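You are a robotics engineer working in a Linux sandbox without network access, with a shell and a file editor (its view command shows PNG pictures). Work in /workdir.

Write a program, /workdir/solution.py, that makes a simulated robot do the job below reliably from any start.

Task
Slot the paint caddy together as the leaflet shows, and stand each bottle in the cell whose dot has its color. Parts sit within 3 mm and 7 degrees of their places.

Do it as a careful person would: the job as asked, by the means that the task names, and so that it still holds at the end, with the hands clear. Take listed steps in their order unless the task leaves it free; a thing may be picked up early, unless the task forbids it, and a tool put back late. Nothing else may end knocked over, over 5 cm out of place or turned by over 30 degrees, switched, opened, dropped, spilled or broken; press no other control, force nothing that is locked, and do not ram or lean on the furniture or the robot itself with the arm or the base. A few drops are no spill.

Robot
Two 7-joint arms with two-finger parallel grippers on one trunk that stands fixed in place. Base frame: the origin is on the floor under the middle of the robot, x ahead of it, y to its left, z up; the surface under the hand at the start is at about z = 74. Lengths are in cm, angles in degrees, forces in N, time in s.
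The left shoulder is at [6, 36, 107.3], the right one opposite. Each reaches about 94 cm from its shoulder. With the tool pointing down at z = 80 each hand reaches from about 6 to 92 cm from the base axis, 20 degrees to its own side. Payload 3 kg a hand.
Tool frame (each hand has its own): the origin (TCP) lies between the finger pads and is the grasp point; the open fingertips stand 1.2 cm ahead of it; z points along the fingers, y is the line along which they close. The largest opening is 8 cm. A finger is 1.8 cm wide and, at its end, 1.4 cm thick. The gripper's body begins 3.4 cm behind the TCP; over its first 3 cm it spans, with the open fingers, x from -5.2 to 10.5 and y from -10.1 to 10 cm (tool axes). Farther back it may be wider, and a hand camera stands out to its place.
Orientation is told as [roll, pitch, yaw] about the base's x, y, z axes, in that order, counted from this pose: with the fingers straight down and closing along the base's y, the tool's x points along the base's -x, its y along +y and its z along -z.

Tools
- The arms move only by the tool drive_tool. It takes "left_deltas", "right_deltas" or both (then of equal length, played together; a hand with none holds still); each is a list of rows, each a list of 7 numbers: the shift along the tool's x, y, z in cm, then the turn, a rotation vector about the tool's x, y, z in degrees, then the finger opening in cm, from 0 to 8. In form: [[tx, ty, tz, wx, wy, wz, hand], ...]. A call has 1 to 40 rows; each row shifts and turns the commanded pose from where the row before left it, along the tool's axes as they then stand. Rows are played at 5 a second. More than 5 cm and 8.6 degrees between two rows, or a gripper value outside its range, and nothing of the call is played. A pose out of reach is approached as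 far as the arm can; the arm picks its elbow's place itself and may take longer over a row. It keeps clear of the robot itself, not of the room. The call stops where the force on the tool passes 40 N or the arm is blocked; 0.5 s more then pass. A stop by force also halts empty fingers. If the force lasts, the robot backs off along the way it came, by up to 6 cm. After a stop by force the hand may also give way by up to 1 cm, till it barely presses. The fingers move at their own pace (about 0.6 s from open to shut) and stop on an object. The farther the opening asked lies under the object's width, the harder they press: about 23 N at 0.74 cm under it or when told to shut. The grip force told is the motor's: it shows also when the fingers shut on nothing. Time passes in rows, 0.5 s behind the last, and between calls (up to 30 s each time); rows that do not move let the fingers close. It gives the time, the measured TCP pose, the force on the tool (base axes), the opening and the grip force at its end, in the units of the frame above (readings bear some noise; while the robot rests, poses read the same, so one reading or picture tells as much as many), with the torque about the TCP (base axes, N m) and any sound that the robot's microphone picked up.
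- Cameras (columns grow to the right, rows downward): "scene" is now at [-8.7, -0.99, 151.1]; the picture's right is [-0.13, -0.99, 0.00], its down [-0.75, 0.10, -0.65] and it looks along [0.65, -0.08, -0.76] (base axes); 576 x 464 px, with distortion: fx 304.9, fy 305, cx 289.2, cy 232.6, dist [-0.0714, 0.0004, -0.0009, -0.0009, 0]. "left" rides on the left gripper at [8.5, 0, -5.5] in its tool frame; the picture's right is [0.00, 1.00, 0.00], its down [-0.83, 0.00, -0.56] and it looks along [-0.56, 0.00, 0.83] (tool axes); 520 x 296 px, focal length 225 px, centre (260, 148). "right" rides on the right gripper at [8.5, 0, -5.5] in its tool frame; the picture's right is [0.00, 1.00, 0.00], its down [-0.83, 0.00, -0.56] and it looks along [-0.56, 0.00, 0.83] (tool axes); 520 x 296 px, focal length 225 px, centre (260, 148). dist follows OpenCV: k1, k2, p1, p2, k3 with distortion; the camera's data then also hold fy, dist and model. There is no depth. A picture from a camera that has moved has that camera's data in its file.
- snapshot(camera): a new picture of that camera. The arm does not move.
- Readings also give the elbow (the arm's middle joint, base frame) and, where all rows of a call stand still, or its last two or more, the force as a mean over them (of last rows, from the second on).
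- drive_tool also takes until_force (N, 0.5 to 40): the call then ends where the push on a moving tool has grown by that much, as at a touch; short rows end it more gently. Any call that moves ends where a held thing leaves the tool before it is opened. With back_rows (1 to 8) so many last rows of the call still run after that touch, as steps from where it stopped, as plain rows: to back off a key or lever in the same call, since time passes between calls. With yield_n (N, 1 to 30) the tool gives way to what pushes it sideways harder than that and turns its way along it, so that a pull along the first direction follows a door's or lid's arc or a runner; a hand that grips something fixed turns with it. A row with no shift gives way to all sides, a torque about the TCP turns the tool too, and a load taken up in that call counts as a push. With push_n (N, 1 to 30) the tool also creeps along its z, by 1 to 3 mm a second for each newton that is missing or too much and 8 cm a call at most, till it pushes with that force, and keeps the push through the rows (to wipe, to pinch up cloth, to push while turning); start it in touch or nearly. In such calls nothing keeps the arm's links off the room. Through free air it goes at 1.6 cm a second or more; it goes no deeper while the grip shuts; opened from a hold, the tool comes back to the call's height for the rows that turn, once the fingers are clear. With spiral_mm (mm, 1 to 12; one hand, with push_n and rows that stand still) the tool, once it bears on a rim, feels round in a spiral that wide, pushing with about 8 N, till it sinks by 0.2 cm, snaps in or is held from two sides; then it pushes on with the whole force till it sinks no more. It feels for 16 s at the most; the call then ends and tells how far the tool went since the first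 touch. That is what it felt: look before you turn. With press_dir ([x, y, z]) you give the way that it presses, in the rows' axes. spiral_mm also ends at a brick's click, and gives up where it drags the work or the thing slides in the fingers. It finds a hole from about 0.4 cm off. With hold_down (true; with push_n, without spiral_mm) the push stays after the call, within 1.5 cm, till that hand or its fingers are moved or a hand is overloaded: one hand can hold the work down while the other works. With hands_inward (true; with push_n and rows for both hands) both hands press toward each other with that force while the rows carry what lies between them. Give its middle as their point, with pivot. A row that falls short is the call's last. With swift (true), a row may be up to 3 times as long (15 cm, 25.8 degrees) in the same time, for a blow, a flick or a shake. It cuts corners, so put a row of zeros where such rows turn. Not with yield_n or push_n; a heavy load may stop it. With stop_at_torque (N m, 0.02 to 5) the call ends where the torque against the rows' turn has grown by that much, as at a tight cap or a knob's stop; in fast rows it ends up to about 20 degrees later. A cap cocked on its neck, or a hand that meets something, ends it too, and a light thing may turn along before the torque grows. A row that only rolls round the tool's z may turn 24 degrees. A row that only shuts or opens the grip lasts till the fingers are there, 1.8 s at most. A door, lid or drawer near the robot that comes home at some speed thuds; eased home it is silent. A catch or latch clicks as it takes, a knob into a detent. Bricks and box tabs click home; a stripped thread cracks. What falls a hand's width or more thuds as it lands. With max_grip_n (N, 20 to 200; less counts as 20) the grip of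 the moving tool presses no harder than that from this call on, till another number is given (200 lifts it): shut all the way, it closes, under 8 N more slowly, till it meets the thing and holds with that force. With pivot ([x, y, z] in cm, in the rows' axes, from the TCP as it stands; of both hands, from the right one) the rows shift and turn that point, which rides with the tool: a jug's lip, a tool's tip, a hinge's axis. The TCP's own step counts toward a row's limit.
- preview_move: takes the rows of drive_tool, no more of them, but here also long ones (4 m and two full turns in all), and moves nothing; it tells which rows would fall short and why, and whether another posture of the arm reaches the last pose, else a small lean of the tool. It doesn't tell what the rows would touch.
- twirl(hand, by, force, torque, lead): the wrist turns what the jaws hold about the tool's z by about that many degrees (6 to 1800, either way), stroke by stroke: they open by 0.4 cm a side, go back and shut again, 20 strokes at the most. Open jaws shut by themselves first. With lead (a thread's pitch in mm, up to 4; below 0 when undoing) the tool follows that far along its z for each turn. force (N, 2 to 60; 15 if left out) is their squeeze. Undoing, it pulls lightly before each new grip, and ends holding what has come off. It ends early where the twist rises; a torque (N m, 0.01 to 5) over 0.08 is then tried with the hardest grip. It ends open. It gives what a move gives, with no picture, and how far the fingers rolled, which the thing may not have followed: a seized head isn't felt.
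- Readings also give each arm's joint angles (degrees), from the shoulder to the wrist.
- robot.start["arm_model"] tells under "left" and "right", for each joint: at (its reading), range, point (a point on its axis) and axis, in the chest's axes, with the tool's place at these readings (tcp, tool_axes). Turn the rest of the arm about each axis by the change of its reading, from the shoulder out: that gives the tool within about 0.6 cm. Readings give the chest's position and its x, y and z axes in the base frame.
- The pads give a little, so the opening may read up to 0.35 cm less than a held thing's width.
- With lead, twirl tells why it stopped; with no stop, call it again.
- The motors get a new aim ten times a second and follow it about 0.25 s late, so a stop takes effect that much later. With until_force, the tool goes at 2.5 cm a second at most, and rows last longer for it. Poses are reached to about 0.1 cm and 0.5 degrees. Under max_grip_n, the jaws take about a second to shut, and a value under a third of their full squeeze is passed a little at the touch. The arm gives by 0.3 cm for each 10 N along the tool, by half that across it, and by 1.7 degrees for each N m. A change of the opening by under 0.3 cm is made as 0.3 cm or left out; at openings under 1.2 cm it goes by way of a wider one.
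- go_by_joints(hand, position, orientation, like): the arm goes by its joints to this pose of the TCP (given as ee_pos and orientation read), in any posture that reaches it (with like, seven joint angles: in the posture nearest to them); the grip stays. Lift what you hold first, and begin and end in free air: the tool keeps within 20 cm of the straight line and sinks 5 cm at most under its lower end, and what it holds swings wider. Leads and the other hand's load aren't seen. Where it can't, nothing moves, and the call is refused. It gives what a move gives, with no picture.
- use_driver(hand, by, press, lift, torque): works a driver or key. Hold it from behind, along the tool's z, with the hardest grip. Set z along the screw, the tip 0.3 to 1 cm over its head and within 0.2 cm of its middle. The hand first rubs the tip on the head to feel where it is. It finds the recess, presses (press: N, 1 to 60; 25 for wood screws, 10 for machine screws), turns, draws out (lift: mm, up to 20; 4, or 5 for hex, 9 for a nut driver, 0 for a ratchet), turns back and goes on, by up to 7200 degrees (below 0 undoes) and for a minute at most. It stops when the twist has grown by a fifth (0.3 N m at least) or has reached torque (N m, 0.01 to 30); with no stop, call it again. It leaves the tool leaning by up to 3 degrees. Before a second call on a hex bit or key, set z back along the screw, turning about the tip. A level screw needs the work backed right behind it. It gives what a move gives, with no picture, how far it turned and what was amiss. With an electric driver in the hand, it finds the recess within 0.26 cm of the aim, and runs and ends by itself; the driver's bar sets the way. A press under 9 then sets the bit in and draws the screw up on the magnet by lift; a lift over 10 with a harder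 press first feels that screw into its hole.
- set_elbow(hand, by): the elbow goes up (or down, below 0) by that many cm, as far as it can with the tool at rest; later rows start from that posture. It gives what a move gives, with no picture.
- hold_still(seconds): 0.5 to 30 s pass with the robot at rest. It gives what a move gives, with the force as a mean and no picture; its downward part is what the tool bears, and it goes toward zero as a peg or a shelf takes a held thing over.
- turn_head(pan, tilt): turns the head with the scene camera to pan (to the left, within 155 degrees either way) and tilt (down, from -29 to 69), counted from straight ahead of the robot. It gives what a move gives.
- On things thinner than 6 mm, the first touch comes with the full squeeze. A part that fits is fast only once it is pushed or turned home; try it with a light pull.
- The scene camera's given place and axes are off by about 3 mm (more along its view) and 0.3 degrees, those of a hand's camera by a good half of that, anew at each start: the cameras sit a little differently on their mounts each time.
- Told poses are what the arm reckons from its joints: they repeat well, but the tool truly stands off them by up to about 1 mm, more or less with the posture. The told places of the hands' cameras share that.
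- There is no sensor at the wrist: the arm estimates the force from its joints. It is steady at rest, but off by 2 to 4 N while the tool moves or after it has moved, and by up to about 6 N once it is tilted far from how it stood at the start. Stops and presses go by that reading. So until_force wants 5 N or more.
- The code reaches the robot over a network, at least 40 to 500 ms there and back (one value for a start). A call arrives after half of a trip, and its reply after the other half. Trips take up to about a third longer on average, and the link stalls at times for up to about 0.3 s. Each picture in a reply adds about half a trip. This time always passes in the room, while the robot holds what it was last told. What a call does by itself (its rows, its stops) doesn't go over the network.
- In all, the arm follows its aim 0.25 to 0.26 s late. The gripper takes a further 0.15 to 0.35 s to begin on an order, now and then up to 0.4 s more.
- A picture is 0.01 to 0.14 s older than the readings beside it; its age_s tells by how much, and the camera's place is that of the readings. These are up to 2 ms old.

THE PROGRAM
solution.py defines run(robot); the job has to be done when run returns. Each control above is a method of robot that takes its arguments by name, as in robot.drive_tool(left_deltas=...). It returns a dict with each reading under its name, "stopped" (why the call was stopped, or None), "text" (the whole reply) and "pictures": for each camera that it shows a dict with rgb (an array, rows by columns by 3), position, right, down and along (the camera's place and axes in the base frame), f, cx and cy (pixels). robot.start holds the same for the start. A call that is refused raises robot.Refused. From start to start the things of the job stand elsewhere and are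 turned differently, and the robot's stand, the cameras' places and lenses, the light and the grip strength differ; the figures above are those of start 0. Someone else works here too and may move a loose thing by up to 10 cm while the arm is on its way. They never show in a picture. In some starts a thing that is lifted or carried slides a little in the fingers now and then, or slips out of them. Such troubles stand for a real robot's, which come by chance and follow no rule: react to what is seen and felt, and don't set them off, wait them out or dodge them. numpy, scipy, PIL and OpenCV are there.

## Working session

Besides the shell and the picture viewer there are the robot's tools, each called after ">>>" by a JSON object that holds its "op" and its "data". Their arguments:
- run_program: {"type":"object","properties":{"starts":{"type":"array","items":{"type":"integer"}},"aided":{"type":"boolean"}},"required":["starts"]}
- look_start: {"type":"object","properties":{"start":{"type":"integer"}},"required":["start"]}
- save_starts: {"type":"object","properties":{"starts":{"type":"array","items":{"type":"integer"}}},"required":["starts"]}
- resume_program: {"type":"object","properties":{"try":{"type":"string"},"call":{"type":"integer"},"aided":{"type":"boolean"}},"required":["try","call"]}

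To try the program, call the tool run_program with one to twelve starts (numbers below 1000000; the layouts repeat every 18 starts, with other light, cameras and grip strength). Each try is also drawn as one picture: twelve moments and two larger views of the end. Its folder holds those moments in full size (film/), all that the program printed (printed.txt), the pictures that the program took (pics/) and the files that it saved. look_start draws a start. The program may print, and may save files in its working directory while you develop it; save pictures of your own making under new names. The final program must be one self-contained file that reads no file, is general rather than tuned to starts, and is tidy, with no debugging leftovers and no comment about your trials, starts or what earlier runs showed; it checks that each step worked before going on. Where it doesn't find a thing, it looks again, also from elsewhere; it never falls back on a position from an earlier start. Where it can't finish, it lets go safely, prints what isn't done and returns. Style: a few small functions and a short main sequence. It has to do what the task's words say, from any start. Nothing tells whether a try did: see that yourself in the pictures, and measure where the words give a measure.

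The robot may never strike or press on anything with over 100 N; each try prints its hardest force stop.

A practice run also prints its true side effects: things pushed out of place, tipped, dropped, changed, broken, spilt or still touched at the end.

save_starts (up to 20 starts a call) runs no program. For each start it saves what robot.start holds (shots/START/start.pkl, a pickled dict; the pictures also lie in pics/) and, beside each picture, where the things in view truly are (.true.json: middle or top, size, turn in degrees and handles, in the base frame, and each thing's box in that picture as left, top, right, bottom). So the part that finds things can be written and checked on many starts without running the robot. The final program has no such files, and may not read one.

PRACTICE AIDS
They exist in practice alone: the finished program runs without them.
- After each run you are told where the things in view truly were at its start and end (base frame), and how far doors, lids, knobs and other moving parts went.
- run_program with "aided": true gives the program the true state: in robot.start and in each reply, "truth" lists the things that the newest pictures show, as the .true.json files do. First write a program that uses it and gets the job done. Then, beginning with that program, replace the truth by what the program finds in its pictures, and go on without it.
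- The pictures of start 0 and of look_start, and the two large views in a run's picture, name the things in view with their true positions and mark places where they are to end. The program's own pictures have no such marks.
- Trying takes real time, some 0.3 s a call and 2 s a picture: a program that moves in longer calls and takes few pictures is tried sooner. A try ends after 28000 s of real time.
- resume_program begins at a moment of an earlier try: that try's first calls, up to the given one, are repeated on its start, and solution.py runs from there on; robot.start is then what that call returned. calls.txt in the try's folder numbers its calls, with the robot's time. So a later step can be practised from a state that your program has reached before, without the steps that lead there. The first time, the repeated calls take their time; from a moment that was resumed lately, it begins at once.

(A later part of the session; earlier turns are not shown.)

```bash
cd /workdir; cat dev/p6_bench.py dev/p7_plan.py
```

```text
# ---------------------------------------------------------------- what is known of the table

# Where the hands look from: which hand, the tool's place from the base's middle, its height, yaw and pitch.
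OVER_TABLE = ((0, -4, 2, 100, 0, -10), (0, 0, 24, 100, 75, 0), (0, -4, 27, 100, 0, 0), (0, 0, 32, 100, -80, 0),
              (1, -12, 0, 104, 0, 10), (1, 2, -4, 100, 90, 0), (1, -12, -22, 104, 0, 10), (1, 4, -24, 104, 0, 0),
              (1, 4, -42, 104, 0, 0), (1, -10, -42, 104, 0, 10))
# The shapes to search for, and whether they lie.
STANCES = (HANDLE, False), (DIVIDER, False), (SIDE, False), (BOTTLE, False), (BOTTLE, True)


class Bench:
    """The caddy as far as it is built, the parts that are still loose, and the two hands."""

    def __init__(self, robot):
        self.hands = Hand(robot, 'left'), Hand(robot, 'right')
        self.base, self.home, self.dots, self.area = None, np.zeros(3), None, None
        self.loose, self.filled, self.racks, self.leaflets, self.phantoms = [], [], [], [], []
        self.first_views, self.known = {}, False
        self.seats = ([Thing(DIVIDER, flat(0, y, -GROOVE)) for y in SLOTS[::-1]]
                      + [Thing(SIDE, flat(x, 0, 0, 90)) for x in (PITCH, -PITCH)] + [Thing(HANDLE, flat(0, 0, 0, 90))]
                      + [Thing(BOTTLE, flat(x, y, 0)) for x, y in CELLS])

    def seated(self, seat):
        return Thing(seat.shape, self.base @ seat.pose)

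    def caddy(self, *but):
        return [Thing(BASE, self.base)] + [self.seated(seat) for seat in self.filled if seat not in but]

    def things(self, *but):
        return self.caddy(*but) + [thing for thing in self.leaflets + self.racks + self.loose if thing not in but]

    def open_seats(self, shape=None):
        return [seat for seat in self.seats if seat not in self.filled and shape in (None, seat.shape)]

    def missing(self, shape=None):
        about = self.loose + [hand.load for hand in self.hands if hand.load]
        return len(self.open_seats(shape)) - sum(shape in (None, thing.shape) for thing in about)

    def inside(self, point):
        """How far a point lies inside the rectangle that the parts on the mat took up at first."""
        return np.min(np.minimum(point[..., :2] - self.area[0], self.area[1] - point[..., :2]), -1)

    def relief(self, *but):
        """The heights of all else, where a part whose place is not known may be anywhere."""
        if not self.known:
            return Relief([], FLOOR + HANDLE.height)
        lost = [FLOOR + shape.height for shape, _ in STANCES if self.missing(shape) > 0]
        return Relief(self.things(*but), max(lost, default=MAT))

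    def other(self, hand):
        return self.hands[hand is self.hands[0]]

    def park(self, hand):
        goal = tool(41, self.home[1] + 45 * hand.sign, 108)
        if norm(hand.pose[:3, 3] - goal[:3, 3]) > 1:
            hand.unwind(self.relief())
            hand.travel(goal, self.relief())

    def call(self, hand, goal):
        """Brings a hand to a goal, with the other one out of the way."""
        self.park(self.other(hand))
        hand.unwind(self.relief())
        hand.travel(goal, self.relief())

    def look_from(self, hand, x, y, z, yaw=0.0, pitch=0.0):
        """A view from a place told from where the base was at first, or from as near to it as the arm comes."""
        goal = tool(self.home[0] + x, self.home[1] + y, z, 0, pitch)
        middle = hand.angles(goal)[2]
        goal = tool(*goal[:3, 3], np.clip(yaw, middle - 140, middle + 140), pitch)
        while hand.stretch(goal) > 69:
            goal = shifted(goal, unit(hand.shoulder - goal[:3, 3]) * (1, 1, 0))
        self.call(hand, goal)
        return hand.look()

    def locate(self):
        """Finds the base from high up, and on it how each camera sits on its hand and how sharp it is."""
        for x in (46, 58, 36):
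            for hand in self.hands:
                hand.travel(tool(x, 24 * hand.sign, 112), self.relief())
            share = self.find_caddy([hand.look() for hand in self.hands])
            note('base', rel(self.base), share)  # DEV
            if share > 0.5:
                break
        else:
            raise Trouble('the base was not found')
        self.home = self.base[:3, 3]
        for hand in self.hands[::-1]:
            views = [self.look_from(hand, -6, 0, 96, yaw) for yaw in (70 * hand.sign, -80 * hand.sign, 0)]
            hand.gain = np.clip(0.85 / np.mean([view.sharpness for view in views]), 1, 1.6) ** 1.3
            level = flat(*self.base[:2, 3], FLOOR, yaw_of(self.base))
            self.base, share = fit([Thing(BASE, level)], views, [1, 1, 0, 0, 0, 3], spans=(6, 4, 2.5, 1.5, 1.5), mount=True)
            if share < 0.5:
                raise Trouble('the base was not seen clearly')
            hand.mount = inv(views[0].told) @ views[0].pose
            note('mount', rel(hand.mount), hand.gain, 'base', rel(self.base), share)  # DEV
        self.dots = dot_tints(self.base, views)

    def survey(self):
        """Looks over the table, checks what is built and finds the other parts; if need be from elsewhere too."""
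        self.known, views, earlier = False, [], []
        if self.dots is None:
            self.locate()
        for shift in (0, 5, -4):
            more = [self.look_from(self.hands[k], x + shift, y - shift, *rest) for k, x, y, *rest in OVER_TABLE]
            views, earlier = views + more, earlier + self.first_views.get(shift, [None] * len(more))
            dump(self, views, earlier)  # DEV
            self.take_stock(views, earlier)
            if self.area is None:
                self.first_views[shift] = more
            if not self.missing():
                break
        self.known = True
        if self.area is None:
            self.map_table(views)

    def map_table(self, views):
        """Notes what stays where it is: the area of the mat, the racks and the leaflet."""
        feet = np.vstack([thing.cloud for thing in self.things() if thing.upright and thing.pose[2, 3] > MAT - 0.4])
        self.area = feet[:, :2].min(0), feet[:, :2].max(0)
        self.racks = [Thing(Rack(thing.shape), flat(*thing.pose[:2, 3], MAT, yaw_of(thing.pose)))
                      for thing in self.loose if thing.shape is not BOTTLE]
        leaflet = Thing(LEAFLET, flat(self.home[0] + 23, self.home[1] + 21, TABLE))
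        for spans in (((-5, 5), (0, 0), (-10, 10)), ((-0.3, 0.3), (-8, 8), (0, 0))):
            moves = np.array([flat(x, y, 0, yaw) for x, y, yaw in block(*spans, step=0.3)])
            leaflet = scan(leaflet, views, moves, self.things())[1]
        self.leaflets = [leaflet]
        note('leaflet', rel(leaflet.pose) - np.r_[self.home, 0, 0, 0])  # DEV

    def take_stock(self, views, earlier):
        """Forgets the parts that are no longer where they were, and searches for them."""
        self.find_caddy(views)
        seen = [(settle if thing.fallen else refine)(thing, views, self.things(thing)) for thing in self.loose]
        note('loose', ' '.join('%s%.2f' % (t.shape.name[0], s) for s, t in seen))  # DEV
        self.loose = [thing for sure, thing in seen if sure > 0.34]
        self.search(views, earlier)
        self.find_caddy(views)
        self.follow_caddy(views, self.loose)
        seen, missing = {seat: self.in_seat(seat, views) for seat in self.filled}, self.missing()
        note('seats', ' '.join('%s%.2f' % ('' if self.sits(t, seat) else '!' + str(rel(inv(self.seated(seat).pose) @ t.pose)), s) for seat, (s, t) in seen.items()))  # DEV
        for seat, (sure, thing) in seen.items():
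            if sure < 0.22:
                self.filled.remove(seat)
            elif not self.sits(thing, seat) and not self.locked(seat):
                self.filled.remove(seat)
                self.loose.append(thing)
        if self.missing() > missing:
            self.search(views, earlier)
        self.match_paints(views)

    def find_caddy(self, views):
        """Finds the caddy where it was, or else anywhere. Gives the share of its outline that shows."""
        def fitted(base):
            parts = [Thing(BASE, base)] + [Thing(seat.shape, base @ seat.pose) for seat in self.filled]
            return fit(parts, views, [1, 1, 0.1, 0, 0, 3], self.loose, spans=(6, 4, 2, 1.5))

        results = [(None, -1) if self.base is None else fitted(self.base)]
        if results[0][1] < 0.5:
            results += [fitted(T) for level in (FLOOR, FLOOR + SIDE.height) for T in guesses(BASE, views, (), level, False)]
        base, share = max(results, key=lambda result: result[1])
        self.base = base if share > 0.25 or self.base is None else self.base
        note('find_caddy', self.base[:3, 3], ' '.join('%.2f' % r[1] for r in results))  # DEV
        return share

    def in_seat(self, seat, views):
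        """How surely the views show a part in or just over a seat, and the part where they show it."""
        if seat.shape is BOTTLE:
            moves = shifts(block((-0.3, 0.3), (-0.3, 0.3), (0, 0), step=0.15))
        else:
            rises, leans = np.arange(0, 1.7, 0.2), range(-9, 10, 3) if seat.shape is DIVIDER else [0]
            moves = np.array([pose(Z * (a + b) / 2, (lean, np.degrees((a - b) / seat.shape.length), 0))
                              for a, b, lean in itertools.product(rises, rises, leans)])
        costs = 0.08 * moves[:, 2, 3] + 0.2 * np.abs(moves[:, 2, 1])
        sure, thing = scan(self.seated(seat), views, moves, self.things(seat), costs)
        surer, settled = settle(thing, views, self.things(seat))
        return (surer, settled) if surer > sure + 0.07 else (sure, Thing(thing.shape, thing.pose, fallen=True))

    def locked(self, seat):
        """Whether other parts in the caddy keep this one from being taken out."""
        return any(other.shape is not DIVIDER and (seat.shape is DIVIDER or other.shape is BOTTLE) for other in self.filled)

    def search(self, views, earlier):
        """Finds the missing parts on the table, and once the work has begun also wherever they may have fallen."""
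        def on_level(level, shape, lying):
            found = candidates(shape, self.missing(shape) + (14 if level == MAT else 4), views, self.things(), level, lying)
            return [(sure - 0.04 - 0.1 * lying, thing) for sure, thing in found
                    if shape is BOTTLE or abs(thing.middle[0] - self.home[0]) < 17]

        def wanted():
            return ((shape, lying) for shape, lying in STANCES if self.missing(shape) > 0)

        doubtful, least = [], 0.39 - 0.003 * len(views)
        for stance in wanted():
            found = on_level(MAT, *stance)
            self.accept(found, 0.48 if self.racks else least)
            doubtful += found
        if self.missing() and self.racks:
            sketches = [Sketch(view, self.things(), before) for view, before in zip(views, earlier)]
            lines = lines_in(sketches, lambda points: (self.inside(points) > -14)
                             & (points[:, 2] - MAT < np.maximum(18 + 3 * self.inside(points), 4)))
            found = [self.in_seat(seat, views) for seat in self.open_seats() if self.missing(seat.shape) > 0]
            found += [result for shape, lying in wanted() if not lying for result in strays(shape, sketches, lines, self.things())]
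            self.accept(found, 0.55)
            found += [result for stance in wanted() for level in (FLOOR, FLOOR + NOTCH, FLOOR + SIDE.height)
                      for result in on_level(level, *stance)]
            self.accept(found + doubtful, least)

    def doubt(self, thing):
        """How much less a find counts: if a closer look did not bear it out before, or if it rests on nothing known."""
        ground = MAT if not self.racks or self.inside(thing.middle) > -8 else TABLE
        floats = thing.cloud[:, 2].min() > ground + 0.5 and all(
            other.shape.gap(apply(inv(other.pose), thing.cloud[::3])).min() > 0.7 for other in self.things())
        return 0.15 * floats + 0.1 * sum(overlap(thing, [phantom]) for phantom in self.phantoms)

    def accept(self, found, least):
        """Adds the surest of some finds to the loose parts."""
        found = sorted(((sure - self.doubt(thing), thing) for sure, thing in found), key=lambda result: -result[0])
        took = []  # DEV
        for sure, thing in found:
            if sure > least and self.missing(thing.shape) > 0 and not overlap(thing, self.things()):
                self.loose.append(thing)
                took.append(thing)  # DEV
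                if self.racks: note('  found', thing.shape.name, '%.2f' % sure, thing.middle - self.home, thing.pose[:3, 2], thing.pose[:3, 1], true_error(thing))  # DEV
        note('accept', found and found[0][1].shape.name, ' '.join('%s%.2f' % ('*' * (t in took), s) for s, t in found[:len(took) + 3]))  # DEV

    def match_paints(self, views):
        """Gives each loose bottle the open cell whose dot is most like its paint."""
        tints = {thing: paint(thing, views, self.things(thing)) for thing in self.loose if thing.shape is BOTTLE}
        bottles, seats = [thing for thing in tints if tints[thing] is not None], self.open_seats(BOTTLE)
        if bottles:
            dots = self.dots[[self.seats[-len(CELLS):].index(seat) for seat in seats]]
            unlike = norm(np.array([tints[bottle][:4] for bottle in bottles])[:, None] - dots)
            for i, j in zip(*linear_sum_assignment(unlike ** 2)):
                bottles[i].seat = seats[j]
            note('paints', [(self.seats.index(b.seat) - 9, *(b.middle - self.base[:3, 3])[:2].round().astype(int).tolist()) for b in bottles], unlike[linear_sum_assignment(unlike ** 2)])  # DEV
        for thing, seat in itertools.product(list(self.loose), self.open_seats()):
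            if thing.shape is seat.shape and (thing.shape is not BOTTLE or thing.seat is seat) and self.sits(thing, seat):
                self.loose.remove(thing)
                self.filled.append(seat)

    def sits(self, thing, seat):
        """Whether a thing is home in a seat."""
        T = inv(self.seated(seat).pose) @ thing.pose
        if thing.shape is BOTTLE:
            return norm(T[:2, 3]) < 1 and abs(T[2, 3]) < 0.5 and T[2, 2] > 0.99
        return norm(T[:3, 3]) < 0.3 and abs(T[2, 0]) * thing.shape.length < 0.4 and min(abs(T[0, 0]), T[2, 2]) > 0.996

    def follow_caddy(self, views, others):
        """Corrects the caddy's pose by some views."""
        self.base = flat(*self.base[:2, 3], FLOOR, yaw_of(self.base))
        T, share = fit(self.caddy(), views, [0.4, 0.4, 0.12, 0.15, 0.15, 1], others)
        note('  caddy', rel(inv(self.base) @ T), '%.2f n %d' % (share, fit.n))  # DEV
        if share < 0.3:
            raise Trouble('the caddy is not where it was')
        self.base = T


# ---------------------------------------------------------------- planning a grip

# A grip: the tool's pose in a thing's frame, the width held, the room to spare on the way in,
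# and how much deeper the fingers go if they meet nothing.
Grip = namedtuple('Grip', 'cost pose width slack sink', defaults=[0.0])
Plan = namedtuple('Plan', 'cost hand grip start goal')
SPOTS = {BOTTLE: [0], DIVIDER: [0, 2.2, -2.2], SIDE: [0, 4.4, -4.4, 8.8, -8.8], HANDLE: [0, 4.5, -4.5]}
TILTS, FLIPS = range(-48, 49, 12), (np.eye(4), spin(Z, 180))


def top_grips(shape, spots=()):
    """The ways to hold a thing by its top."""
    depth, width = (0.6, 2.5) if shape is BOTTLE else (0.8, THICK)
    return [Grip(abs(x) / 5 + (tilt / 20) ** 2, pose((x, 0, shape.height - depth), Y * tilt) @ DOWN, width, 2.0)
            for x in (*SPOTS[shape], *spots) for tilt in TILTS]


def tight_grips(shape):
    """The ways to hold a thing by its top, with those for where there is little room for the fingers."""
    grips = top_grips(shape, (4.6, -4.6) if shape is DIVIDER else ())
    return grips + [Grip(grip.cost + 4 + 4 * rise, shifted(grip.pose, Z * rise), grip.width, 1.0, rise)
                    for grip in grips if grip.pose[2, 2] < -0.97 for rise in (0, 0.7, 1.4)]


def body_grips(heights, tilts, flips):
    """Ways to hold a bottle by its body, with the wrist leaning toward the cap by tilt."""
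    return [Grip(abs(height - 4.2) / 2 + (tilt / 20) ** 2, pose(Z * height, Y * (tilt + 90)) @ flip @ pose(-0.35 * Z), 3.4, 1.4)
            for height in heights for tilt in tilts for flip in flips]


def stray_grips(shape):
    """The ways to hold a plate other than by its top: by two edges, or by its faces from an end or from below."""
    height = 1.6 if shape is HANDLE else shape.height
    spots = {DIVIDER: (2.2, 4.6, -2.2, -4.6), SIDE: (0, 4.4, 8.8, -4.4, -8.8), HANDLE: (0, 2, -2)}[shape]
    across = [(abs(x) / 5, pose((x, 0, shape.height - height / 2), X * 90) @ flip) for x in spots for flip in FLIPS]
    slack = 0.9 if shape is HANDLE else min(7.9 - height, 2)
    grips = [Grip(cost + 2 + abs(roll) / 4, T @ spin(X, roll) @ pose(Z * (height * abs(roll) / 115 - 1.25)), height, 0.9, 0.8)
             for cost, T in across for roll in (0, 6, -6, 12, -12)]
    grips += [Grip(cost + (tilt / 20) ** 2, T @ spin(Y, tilt) @ pose(-0.4 * Z), height, slack) for cost, T in across for tilt in TILTS[::2]]
    rims = [(shape.length / 5, pose((shape.length / 2 - 0.8, 0, 3.2), Y * -90))] + [(abs(x) / 5, pose((x, 0, 0.8))) for x in SPOTS[shape]]
    return grips + [Grip(cost + (tilt / 20) ** 2, T @ spin(Y, tilt) @ flip, THICK, 2.0) for cost, T in rims for tilt in TILTS[::2] for flip in FLIPS]


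def alike(shape, T):
    """The poses in which a thing looks the same."""
    return [T @ spin(Z, yaw) for yaw in range(0, 360, 180 if shape is not BOTTLE else 30 if T[2, 2] > 0.9 else 10)]


def starts_of(thing):
    """The poses in which a thing can be taken; a standing plate may be pulled a little askew, at a cost."""
    top = pose(Z * thing.shape.height)
    leans = (0, 4, -4, 7, -7, 10, -10) if thing.upright and thing.shape is not BOTTLE else (0,)
    return [(abs(lean), T @ top @ spin(X, lean) @ inv(top)) for T in alike(thing.shape, thing.pose) for lean in leans]


def way_out(T):
    """The steepest way along which open fingers at a tool pose slide off what lies between them."""
    return unit(Z - T[2, 1] * T[:3, 1])


def movable(bench, but):
    return [thing for thing in bench.loose if thing.shape is BOTTLE and thing.upright and thing is not but]


def cost_of(choice):
    return choice[0]


class Room:
    """The room that a hand has to move one thing. Standing bottles can be set aside, at a cost."""

    def __init__(self, bench, thing):
        self.fixed = Relief(bench.things(thing, *movable(bench, thing)), min(MAT, thing.cloud[:, 2].min()))
        self.bottles = Relief(movable(bench, thing), TABLE - 2)

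    def cheapest(self, hand, grip, poses, slack):
        """Of a thing's poses, which come with costs, the one in which the hand holds it most easily."""
        best, cloud = (np.inf, None), hand_cloud(grip.width + slack)
        downward = [(cost + hand.effort(T @ grip.pose), T) for cost, T in poses if (T @ grip.pose)[2, 2] < -0.5]
        for cost, T in sorted(downward, key=cost_of):
            if cost >= best[0]:
                break
            points = hand.cloud(T @ grip.pose, cloud)
            cost += self.fixed.crowding(points) + (8 if self.bottles.lift(points, 0.6) > 0 else self.bottles.crowding(points))
            best = min(best, (cost, T), key=cost_of)
        return best


def fits(shape, grip):
    """Whether the hand's body keeps off the thing that it holds."""
    return shape.gap(apply(grip.pose, BODY)).min() > 0.4


def plan(bench, thing, grips, goals):
    """The cheapest way to take a thing to one of the goals, which come with costs."""
    room, starts, best = Room(bench, thing), starts_of(thing), Plan(np.inf, None, None, None, None)
    for grip, hand in itertools.product(sorted(grips, key=cost_of), bench.hands):
        if grip.cost < best.cost and fits(thing.shape, grip):
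            pick, start = room.cheapest(hand, grip, starts, grip.slack)
            if grip.cost + pick < best.cost:
                put, goal = room.cheapest(hand, grip, goals, 0.6)
                best = min(best, Plan(grip.cost + pick + put, hand, grip, start, goal), key=cost_of)
    if best.hand is None:
        raise NoWay(f'no hand can move the {thing.shape.name} as it should')
    return best


def meeting(bench, relief, shape, first, second):
    """The best pose in the air, with its cost, at which a plate passes from one plan's hand to another's."""
    a, b = first.grip.pose[:3, 2], second.grip.pose[:3, 2]
    between = frames((first.grip.pose + second.grip.pose)[None, :3, 3] / 2, a + b, a - b)[0]
    best = np.inf, None
    for x, y, yaw, pitch in itertools.product((-9, 0, 8), (24, 12, 0), (0, 30, -30), (0, 18)):
        T = tool(bench.home[0] + x, bench.home[1] + y, MAT, 0, pitch) @ spin(Z, -yaw - 90 - 90 * first.hand.sign) @ inv(between)
        points = [way.hand.cloud(T @ way.grip.pose, BODY[::5]) for way in (first, second)]
        rise = relief.lift(np.vstack([apply(T, shape.cloud[::9]), *points]), 1.6) + 2
        T = shifted(T, Z * rise)
        best = min(best, (rise / 5 + sum(way.hand.effort(T @ way.grip.pose) for way in (first, second)), T), key=cost_of)
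    return best


def plan_passing(bench, plate):
    """Plans for one hand to pick a fallen plate up somehow, and for the other to take its top and rack it."""
    shape, room, relief, best = plate.shape, Room(bench, plate), bench.relief(plate), (np.inf,)
    starts, goals, wide = starts_of(plate), resting_goals(bench, plate), (4.6, -4.6) if shape is DIVIDER else ()
    firsts = [Plan(grip.cost + cost, hand, grip, start, None) for grip in stray_grips(shape) if fits(shape, grip)
              for hand in bench.hands for cost, start in [room.cheapest(hand, grip, starts, grip.slack)]]
    seconds = [Plan(grip.cost + cost, hand, grip, None, goal) for top in top_grips(shape, wide) for flip in FLIPS
               for grip in [top._replace(pose=top.pose @ flip)] if fits(shape, grip)
               for hand in bench.hands for cost, goal in [room.cheapest(hand, grip, goals, 0.6)]]
    pairs = [(a.cost + b.cost, a, b) for a in firsts for b in seconds if a.hand is not b.hand and a.cost + b.cost < np.inf]
    near = cKDTree(hand_cloud(4))
    for cost, first, second in sorted(pairs, key=cost_of):
        if cost + 8 > best[0]:
            break
        gap = near.query(apply(inv(first.grip.pose) @ second.grip.pose, hand_cloud(2.6)[::3]), distance_upper_bound=3)[0].min()
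        if gap > 2:
            extra, T = meeting(bench, relief, shape, first, second)
            best = min(best, (cost + extra, first._replace(goal=T), second._replace(start=T)), key=cost_of)
    if best[0] == np.inf:
        raise NoWay(f'no hand can pick the fallen {shape.name} up')
    return best[1:]


def in_the_way(bench, thing, way):
    """The loose bottles that the hand would touch where it takes or leaves a thing."""
    points = np.vstack([way.hand.cloud(T @ way.grip.pose, hand_cloud(way.grip.width + slack))
                        for T, slack in ((way.start, way.grip.slack), (way.goal, 0.6))])
    return [bottle for bottle in movable(bench, thing) if Relief([bottle], TABLE - 2).lift(points, 0.6) > 0]


def free_spots(bench, thing, count):
    """Roomy places on the mat, with costs, best where both hands reach. The plates need room round the caddy."""
    offsets = grid(np.arange(-16, 17, 2.0), np.arange(-40, 41, 2.0), [0]).reshape(-1, 3)
    free = np.abs(offsets[:, 1]) > 23 if bench.open_seats(HANDLE) else (np.abs(offsets[:, 1]) > 17) | (offsets[:, 0] < -11)
    spots = bench.base[:3, 3] + offsets[free]
    spots = spots[bench.inside(spots) > 1]
    room = norm(np.vstack([other.cloud[::7] for other in bench.things(thing)])[:, None, :2] - spots[:, :2]).min(0)
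    reach = np.max([norm((spots - hand.shoulder)[:, :2]) for hand in bench.hands], 0)
    costs = (np.maximum(12 - room, 0) + np.maximum(7 - bench.inside(spots), 0) / 2 + norm(spots - thing.middle) / 20
             + 8 * (thing.fallen and thing.upright) * (reach > 76))
    chosen = []
    for k in np.argsort(costs):
        if room[k] > 4 and len(chosen) < count and all(norm(spots[k] - spots[j]) > 3 for j in chosen):
            chosen.append(k)
    return [(costs[k], flat(*spots[k, :2], MAT)) for k in chosen]


def rack_spots(bench, plate):
    """The places in empty racks, with costs. A plate that is too long for a rack sticks out at one end."""
    for rack in bench.racks:
        others, short = Relief(bench.things(plate, rack), TABLE - 2), rack.shape.plate.length < plate.shape.length
        for T in (rack.pose @ pose(X * x) for x in ((-2.3, 2.3) if short else (0,))):
            if others.lift(apply(T, plate.shape.cloud), 0.6) < 0:
                yield norm(rack.middle - plate.middle) / 20 + 2 * (rack.shape.plate is not plate.shape) + 3 * short, T


def resting_goals(bench, thing):
    """Where a thing can stand till it is needed: a bottle on the mat, a plate in an empty rack."""
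    spots = free_spots(bench, thing, 6) if thing.shape is BOTTLE else rack_spots(bench, thing)
    return [(cost, T) for cost, spot in spots for T in alike(thing.shape, spot)]


def seat_goals(bench, seat):
    """The poses in which a thing may be let go in its seat; a bottle may slide the last bit down its cell."""
    drops = (0, 0.7, 1.4, 2.1) if seat.shape is BOTTLE else (0,)
    return [(drop, shifted(T, Z * drop)) for T in alike(seat.shape, bench.seated(seat).pose) for drop in drops]


def plan_standing(bench, bottle):
    """Plans to stand a bottle up with the hand aslant; where there is no room for that, to lay it in the open."""
    slanted = body_grips([6.5], [40, 45], FLIPS[:1])
    if bench.inside(bottle.middle) > 0:
        with suppress(NoWay):
            return plan(bench, bottle, slanted, resting_goals(bench, bottle))
    others = Relief(bench.things(bottle))
    goals = [(cost, T @ LYING) for cost, spot in free_spots(bench, bottle, 5) for T in alike(BOTTLE, spot)
             if norm((spot[:3, 3] - bottle.middle)[:2]) > 2]
    goals = [(cost + min(hand.effort(T @ slanted[0].pose) for hand in bench.hands)
              + others.crowding(apply(T @ slanted[0].pose, BODY)), T) for cost, T in goals]
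    grips = body_grips([4.2, 1.8, 6.5], TILTS, FLIPS)
    return plan(bench, bottle, grips + [Grip(grip.cost + 5, grip.pose @ pose(-0.8 * Z), grip.width, 1.0, 0.8) for grip in grips], goals)


def plan_drag(bench, thing):
    """Plans for a fingertip to draw a thing that cannot be gripped where it lies into the open."""
    if np.abs(thing.pose[2, ::2]).max() > 0.6 or BASE.gap(apply(inv(bench.base), thing.cloud)).min() < -0.35:
        raise NoWay(f'the {thing.shape.name} does not lie flat')
    others = bench.things(thing)
    raised, room = Relief(others, TABLE - 2), Relief(bench.things(thing))
    near = cKDTree(np.vstack([other.cloud[::5] for other in others if other.middle[2] + other.shape.height / 2 > thing.cloud[:, 2].min()])[:, :2])
    spot = thing.shape.height * 0.4 * Z if thing.shape is not DIVIDER else 2.4 * Z
    cloud, centre, best = thing.cloud[::3], apply(thing.pose, spot), Plan(np.inf, None, None, None, None)
    top = thing.cloud[norm((thing.cloud - centre)[:, :2]) < 1.4, 2].max()
    give, before = max(raised.lift(cloud, 0.2), 0.2) + 0.15, np.minimum(near.query(cloud[:, :2])[0], 8).mean()
    for way in ring(1, 24):
        path = list(itertools.takewhile(lambda by: raised.lift(cloud + by, 0.2) < give and bench.inside(centre + by) > 2,
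                                        np.arange(1, 22)[:, None] * way))
        for k, by in enumerate(path):
            gain = np.minimum(near.query((cloud + by)[:, :2])[0], 8).mean() - before
            cost = k / 10 - 3 * gain + 6 * (raised.lift(cloud + by, 0.2) > -0.5)
            if gain > 0.3 and cost < best.cost:
                for hand, yaw, tilt in itertools.product(bench.hands, range(0, 360, 30), (0, 20)):
                    tips = flat(*centre[:2], top + 0.1, yaw) @ spin(Y, -tilt) @ DOWN @ pose(-1.2 * Z - X * 0.9 * (tilt > 0))
                    extra = tilt / 10 + max(hand.effort(T) for T in (tips, shifted(tips, by))) / 4
                    if cost + extra < best.cost:
                        points = hand.cloud(tips, BODY)
                        extra += max(room.crowding(points + share * by - share * Z * (top - MAT - THICK) * (thing.shape is not BOTTLE)) for share in np.linspace(0, 1, 6))
                        best = min(best, Plan(cost + extra, hand, None, tips, shifted(tips, by)), key=cost_of)
    if best.hand is None:
        raise NoWay(f'the {thing.shape.name} cannot be drawn into the open')
    return best
```

```bash
cd /workdir; cat dev/p8_steps.py
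```

```text
# ---------------------------------------------------------------- taking and setting

# Where a part is tried, from where it seems to belong, along the tool's x and y: any other part, and a divider.
DITHERS = np.array([[(0, 0), (-0.08, 0), (0.22, 0), (-0.3, 0), (0, 0.14), (0, -0.14)],
                    [(0.03, 0), (0.08, 0), (0.15, 0), (-0.09, 0), (0.03, 0.07), (0.03, -0.07)]])


def lookouts(bench, hand, shape, grip):
    """Two tool poses, the handier first, above and to the side of a grip: they show a plate's faces too."""
    aside, relief = 3 if shape is BOTTLE else 3 + shape.height / 3, bench.relief()
    poses = [shifted(grip @ pose(Y * sign * aside), Z * 6) for sign in (1, -1, 0)]
    poses = [shifted(T, Z * max(0, relief.lift(hand.cloud(T, hand_cloud(hand.opening)), 1.6))) for T in poses]
    sides = sorted(poses[:2], key=lambda T: hand.stretch(T) + 0.3 * norm(T[:2, 3] - bench.base[:2, 3]))
    return [hand.within_reach(T) for T in [T for T in sides if hand.stretch(T, 0) < 72] + poses[2:]][:2]


def sight(bench, hand, thing, grip):
    """Corrects a thing's pose by looking at it from near where it will be gripped, unless it is hidden from there."""
    poses, views = lookouts(bench, hand, thing.shape, grip), []
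    for T in poses if thing.fallen else [shifted(grip, Z * 6)] if thing.shape is BOTTLE else poses[:1]:
        bench.call(hand, T)
        views.append(hand.look())
    if sum(len(outline_of(view, [thing], bench.things(thing))) for view in views) < 30:
        note('  hidden')  # DEV
        return
    sure, seen = (settle if thing.fallen else refine)(thing, views, bench.things(thing))
    note('  seen', rel(inv(thing.pose) @ seen.pose), '%.2f' % sure, true_error(seen))  # DEV
    if sure < 0.25:
        bench.loose.remove(thing)
        bench.phantoms.append(thing)
        raise Trouble(f'the {thing.shape.name} is not where it was')
    move = min((inv(thing.pose) @ T for T in alike(thing.shape, seen.pose)), key=lambda T: norm(turn_of(T)))
    if thing.shape is HANDLE and not thing.fallen:
        move[:3, 3] *= Y    # its ends do not show from here
    thing.pose = thing.pose @ move


def close_on(hand, shape, where, grip):
    """Slides the open fingers over a thing at a pose and shuts them."""
    goal = where @ grip.pose
    hand.move(goal @ pose(Z * grip.sink), step=0.25 if grip.sink else 0.5, until_force=6 if grip.sink else 10)
    if norm(hand.pose[:3, 3] - goal[:3, 3]) > 0.25 + grip.sink and (inv(goal) @ hand.pose)[2, 3] < -0.25:
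        raise Trouble(f'the hand met something on its way to the {shape.name}')
    hand.grip(0)
    if not -0.4 < hand.width - grip.width < 0.25:
        raise Trouble(f'the fingers did not close on the {shape.name}')
    held = inv(grip.pose)
    hand.load = Thing(shape, shifted(held, (inv(hand.pose) @ where - held)[:3, 3] * (1, 0, 1)))
    hand.taken, hand.change = hand.load.pose, np.zeros(2)


def take(bench, thing, way):
    """Looks at a thing from close by, grips it and lifts it a little."""
    hand, grip, turn = way.hand, way.grip, inv(thing.pose) @ way.start
    note('TAKE', thing.shape.name, 'FALLEN' * bool(thing.fallen), thing.middle - bench.base[:3, 3], hand.side, 'cost %.1f' % way.cost, 'grip', rel(grip.pose @ DOWN).round(), grip.width, 'pick', np.hstack(hand.angles(way.start @ grip.pose)[:2]).round(), 'put', np.hstack(hand.angles(way.goal @ grip.pose)[:2]).round(), way.goal[2, 3].round(1))  # DEV
    hand.opening = min(grip.width + grip.slack, 8)
    sight(bench, hand, thing, way.start @ grip.pose)
    goal = thing.pose @ turn @ grip.pose
    hand.travel(shifted(goal, way_out(goal) * 3.7), bench.relief())
    close_on(hand, thing.shape, thing.pose @ turn, grip)
    bench.loose.remove(thing)
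    view, hand.origin = hand.look(), thing.pose @ turn
    doubt = 5 if thing.fallen else 1
    spread = doubt * np.array([0.05, 0.05, 0.05, 0.3, 0.2, 0.3])
    steps = doubt * block((-0.08, 0.08), (0, 0), (-0.04, 0.04), step=0.02)
    held = scan(hand.held, [view], shifts(steps), bench.things(), 0.2 * norm(steps))[1]
    hand.load.pose = hand.taken = inv(hand.pose) @ fit([held], [view], spread, bench.things(), spans=(2, 1.5))[0]
    hand.load.seat = thing.seat
    note('  grip', rel(grip.pose @ hand.load.pose), hand.width, true_error(hand.held))  # DEV
    hand.move(shifted(hand.pose, Z * 2), step=0.5)


def track(hand, view, others, swung=False):
    """Finds how far the held thing has slid down between the pads since it was taken, or swung at a touch."""
    shape, taken = hand.load.shape, hand.pose @ hand.taken
    steps = grid(np.arange(-0.32, 1.0, 0.08), np.arange(-8, 8.1, 1) if swung else [0]).reshape(-1, 2)
    steps = steps[hand.change[0] + steps[:, 0] > -0.1]
    poses = [shifted(hand.pose @ spin(Y, swing) @ hand.taken, -Z * slide) for slide, swing in hand.change + steps]
    costs = np.abs(steps) @ ((0.2, shape.height / 1700) if swung else (0.04, 0))
    score, thing = scan(Thing(shape, taken), [view], inv(taken) @ poses, others, costs)
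    T, share = fit([thing], [view], [0.03, 0.05, 0.06, 0.3, 0.5, 0.3], others, spans=(2.5, 1.5, 1.5))
    if share > 0.2:
        hand.change = hand.change + steps[norm((poses - thing.pose).reshape(-1, 16)).argmin()]
        hand.load.pose = inv(hand.pose) @ T
    note('  track', hand.change, rel(inv(taken) @ T), '%.2f %.2f' % (score, share), true_error(hand.held))  # DEV


def observe(bench, hand, swung=False):
    """Corrects the poses of the caddy and of the held thing, and gives the view."""
    view = hand.look()
    bench.follow_caddy([view], bench.loose + [hand.held])
    track(hand, view, bench.things(), swung)
    return view


def let_go(hand):
    hand.load = None
    hand.grip(min(hand.width + 0.8, 8))
    hand.move(shifted(hand.pose, way_out(hand.pose) * 4), step=1.5)


def confirm(bench, hand, seat):
    """Looks whether the plate that the hand has just left is home in its seat."""
    bench.call(hand, lookouts(bench, hand, seat.shape, shifted(hand.pose, -4 * Z))[0])
    view = hand.look()
    bench.follow_caddy([view], bench.loose + [bench.seated(seat)])
    score, thing = bench.in_seat(seat, [view])
    note('  confirm', rel(inv(bench.seated(seat).pose) @ thing.pose), '%.2f' % score)  # DEV
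    if score < 0.25 or not bench.sits(thing, seat):
        raise Trouble(f'the {seat.shape.name} is not home in its place')


def insert(bench, hand, seat, goal):
    """Brings the held thing over its seat, lines it up by sight and lowers it in."""
    shape, goal = seat.shape, inv(bench.base) @ goal
    drop = goal[2, 3] - seat.pose[2, 3]
    entry = (GROOVE if shape is DIVIDER else SIDE.height) - drop

    def aim(offset):
        return bench.base @ shifted(goal, offset) @ inv(hand.load.pose)

    bench.call(hand, aim(X * np.sign(goal[0, 3]) * (shape is BOTTLE) + Z * (entry + 2.5)))
    observe(bench, hand)
    axes = unit((inv(bench.base) @ hand.pose)[:3, :2].T * (1, 1, 0))
    for dither in DITHERS[int(shape is DIVIDER)] @ axes:
        hand.move(aim(Z * (entry + 0.8)), step=1)
        observe(bench, hand)
        hand.move(aim(dither + Z * (entry + 0.3)))
        touched = hand.move(aim(dither - Z * 0.3 * (drop < 0.1)), step=0.3, until_force=7)
        left = (inv(bench.base @ goal) @ hand.held.pose)[2, 3]
        note('  push', dither, touched, 'left %.2f' % left, hand.reply[hand.side + '_force'])  # DEV
        if left < (0.25 if shape is DIVIDER else 1.0):
            let_go(hand)
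            if shape is not BOTTLE:
                confirm(bench, hand, seat)
            bench.filled.append(seat)
            return
        hand.move(shifted(hand.pose, Z * (entry + 0.8 - left)), step=1)
        view = observe(bench, hand, swung=shape is not HANDLE or abs(left - NOTCH - 0.2) > 0.2)
        unlocked = [other for other in bench.filled if shape is not DIVIDER and not bench.locked(other)]
        if not all(bench.sits(bench.in_seat(other, [view])[1], other) for other in unlocked):
            break
    raise Trouble(f'the {shape.name} does not go into its place')


def set_down(bench, hand, goal):
    """Lowers the held thing till it rests at a goal, feeling for the gap if that is in a rack, and lets go."""
    thing = hand.load
    bench.call(hand, shifted(goal, Z * 3.5) @ inv(thing.pose))
    track(hand, hand.look(), bench.things())
    for aside in (0, 0.12, -0.12, 0.24, -0.24, 0.36, -0.36):
        aim = goal @ pose(Y * aside) @ inv(thing.pose)
        hand.move(shifted(aim, Z * 2.2), step=1)
        touched = hand.move(shifted(aim, Z * -0.5), step=0.3, until_force=6)
        note('  down', aside, touched, 'left %.2f' % (hand.pose[2, 3] - aim[2, 3]))  # DEV
        left = hand.pose[2, 3] - aim[2, 3]
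        if left < 1.05:
            let_go(hand)
            thing.pose, thing.fallen = goal, goal[2, 3] > MAT + 2 or (thing.shape is not BOTTLE and goal[2, 2] < 0.98)
            bench.loose.append(thing)
            return
        hand.move(shifted(hand.pose, Z * (2.3 - left)), step=1)
        if left > Rack.height + 0.3 or thing.shape is BOTTLE:
            break
    raise Trouble(f'something is in the way where the {thing.shape.name} should stand')


def pass_on(bench, first, second):
    """Hands the plate that one plan's hand holds over to the other's."""
    giver, taker, shape = first.hand, second.hand, first.hand.load.shape
    bench.call(giver, first.goal @ inv(giver.load.pose))
    sure, seen = settle(giver.held, [giver.look()], ())
    note('  PASS', rel(second.grip.pose @ DOWN).round(), rel(first.goal).round(), np.hstack(taker.angles(first.goal @ second.grip.pose)[:2]).round(), 'seen', rel(inv(giver.held.pose) @ seen.pose), '%.2f' % sure, true_error(seen))  # DEV
    where = seen.pose if sure > 0.25 else giver.held.pose
    taker.opening = second.grip.width + second.grip.slack
    away = unit(taker.pose[:3, 3] - giver.pose[:3, 3]) * (0, 1, 0)
    ready = where @ second.grip.pose @ pose(-4 * Z)
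    taker.travel(shifted(ready @ pose(-6 * Z), away * 10), bench.relief())
    taker.move(ready @ pose(-6 * Z), ready, step=2.5)
    close_on(taker, shape, where, second.grip)
    taker.origin, giver.load = second.goal, None
    giver.grip(min(giver.width + first.grip.slack, 8))
    giver.move(giver.pose @ pose(-10 * Z), shifted(giver.pose @ pose(-10 * Z), -away * 10), step=2.5)


def carry(bench, thing, way, onward=None, seat=None):
    """Carries out a plan, into a seat or on by the other hand, unless a bottle has to be set aside first."""
    for bottle in in_the_way(bench, thing, way)[:1]:
        thing, onward, seat = bottle, None, None
        way = plan(bench, bottle, top_grips(BOTTLE), resting_goals(bench, bottle))
    last = onward or way
    try:
        take(bench, thing, way)
        if onward:
            pass_on(bench, way, onward)
        if seat:
            insert(bench, last.hand, seat, last.goal)
        else:
            set_down(bench, last.hand, last.goal)
    except Trouble:
        way.hand.failed += [T @ way.grip.pose for T in (way.start, way.goal)]
        raise


def plan_righting(bench, thing):
    """The plans, for one hand or two, that bring a fallen thing back on its feet."""
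    if thing.shape is not BOTTLE or thing.pose[2, 2] > 0.3:
        with suppress(NoWay):
            return [plan(bench, thing, tight_grips(thing.shape), resting_goals(bench, thing))]
    return [plan_standing(bench, thing)] if thing.shape is BOTTLE else plan_passing(bench, thing)


def put_right(bench, thing):
    carry(bench, thing, *plan_righting(bench, thing))


def clear_round(bench, thing):
    """Moves the standing plate or bottle that is nearest to a fallen thing away from it."""
    def distance(other):
        return norm((other.cloud - thing.middle)[:, :2]).min()

    seats = {bench.seated(seat): seat for seat in bench.filled if seat.shape is DIVIDER and not bench.locked(seat)}
    standing = [other for other in bench.loose if other.pose[2, 2] > 0.97 and other is not thing] + list(seats)
    for other in sorted((other for other in standing if distance(other) < 9), key=distance):
        places = {T.tobytes(): (cost, T, None) for cost, T in resting_goals(bench, other)}
        if other.shape is DIVIDER:
            places |= {T.tobytes(): (cost, T, seat) for seat in bench.open_seats(DIVIDER) for cost, T in seat_goals(bench, seat)}
        goals = [(cost, T) for cost, T, _ in places.values() if distance(Thing(other.shape, T)) > 9.5]
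        if other in seats:
            bench.filled.remove(seats[other])
            bench.loose.append(other)
        try:
            way = plan(bench, other, tight_grips(other.shape), goals)
        except NoWay:
            if other in seats:
                bench.filled.append(seats[other])
                bench.loose.remove(other)
            continue
        note('CLEAR')  # DEV
        return carry(bench, other, way, seat=places[way.goal.tobytes()][2])
    raise NoWay(f'nothing round the {thing.shape.name} can be moved')


def drag(bench, thing):
    """Presses the shut fingers on a fallen thing and draws it into the open."""
    way = plan_drag(bench, thing)
    hand, by = way.hand, (way.goal - way.start)[:3, 3]
    note('DRAG', thing.shape.name, thing.middle - bench.base[:3, 3], 'by', by, hand.side, np.hstack(hand.angles(way.start)[:2]).round())  # DEV
    hand.opening = 0
    bench.call(hand, shifted(way.start, Z * 2))
    if not hand.move(shifted(way.start, Z * -1), step=0.3, until_force=5):
        raise Trouble(f'the {thing.shape.name} is not where it was')
    count, axes = int(norm(by) / 0.5), hand.pose[:3, :3]
    hand.drive([np.r_[by @ axes / count, 0, 0, 0]] * count, push_n=8, press_dir=(-Z @ axes).tolist())
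    note('  dragged', hand.measured[:3, 3] - way.goal[:3, 3], hand.reply[hand.side + '_force'], hand.reply['stopped'])  # DEV
    hand.pose = hand.measured
    hand.move(shifted(hand.pose, Z * 4))
    hand.opening = 8


def advance(bench):
    """Does the next piece of the job that can be done; what has fallen comes first."""
    fallen = sorted((thing for thing in bench.loose if thing.fallen), key=lambda thing: (thing.pose[2, 2] > 0.99, -thing.middle[2]))
    for remedy, thing in itertools.product((put_right, clear_round, drag), fallen):
        with suppress(NoWay):
            remedy(bench, thing)
            bench.known = False
            return
    seat = bench.open_seats()[0]
    due = [thing for thing in bench.loose if thing.shape is seat.shape and (thing.shape is not BOTTLE or thing.seat)]
    due.sort(key=lambda thing: (not thing.upright, norm((thing.middle - bench.base[:3, 3]) * (0.5, 1, 0))))
    for thing in due:
        with suppress(NoWay):
            if not thing.upright:
                return put_right(bench, thing)
            way = plan(bench, thing, top_grips(thing.shape), seat_goals(bench, thing.seat or seat))
            return carry(bench, thing, way, seat=thing.seat or seat)
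    for thing in due:
        thing.fallen = True
    raise NoWay(f'no {seat.shape.name} can be {"reached" if due else "found"}')


def clear_hands(bench):
    """Puts back what a hand still holds, or else lowers it till it rests, and draws both hands away."""
    for hand in sorted(bench.hands, key=lambda hand: hand.load is not None):
        with suppress(Trouble):
            if hand.load:
                set_down(bench, hand, hand.origin)
        with suppress(Trouble):
            if hand.load:
                hand.move(shifted(hand.pose, Z * (TABLE - hand.held.cloud[:, 2].min())), step=0.3, until_force=6)
        with suppress(Trouble):
            let_go(hand)
        hand.opening = 8


def run(robot):
    bench, troubles = Bench(robot), []
    for _ in range(60):
        try:
            if not bench.known or not bench.open_seats():
                bench.survey()
            if not bench.open_seats():
                break
            advance(bench)
        except Trouble as trouble:
            note('TROUBLE', trouble)  # DEV
            troubles.append(str(trouble))
            clear_hands(bench)
            bench.known = False
            if len(troubles) > 11 or troubles[-3:] == [str(trouble)] * 3 and isinstance(trouble, NoWay):
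                break
    for hand in bench.hands:
        with suppress(Trouble):
            bench.park(hand)
    note('OPEN', len(bench.open_seats()))  # DEV
    if bench.open_seats():
        print('Not done: still to go into the caddy are', dict(Counter(seat.shape.name for seat in bench.open_seats())))
        print('The last troubles:', '; '.join(troubles[-3:]))
    else:
        print('The caddy is built, and each bottle stands in the cell of its colour.')
```

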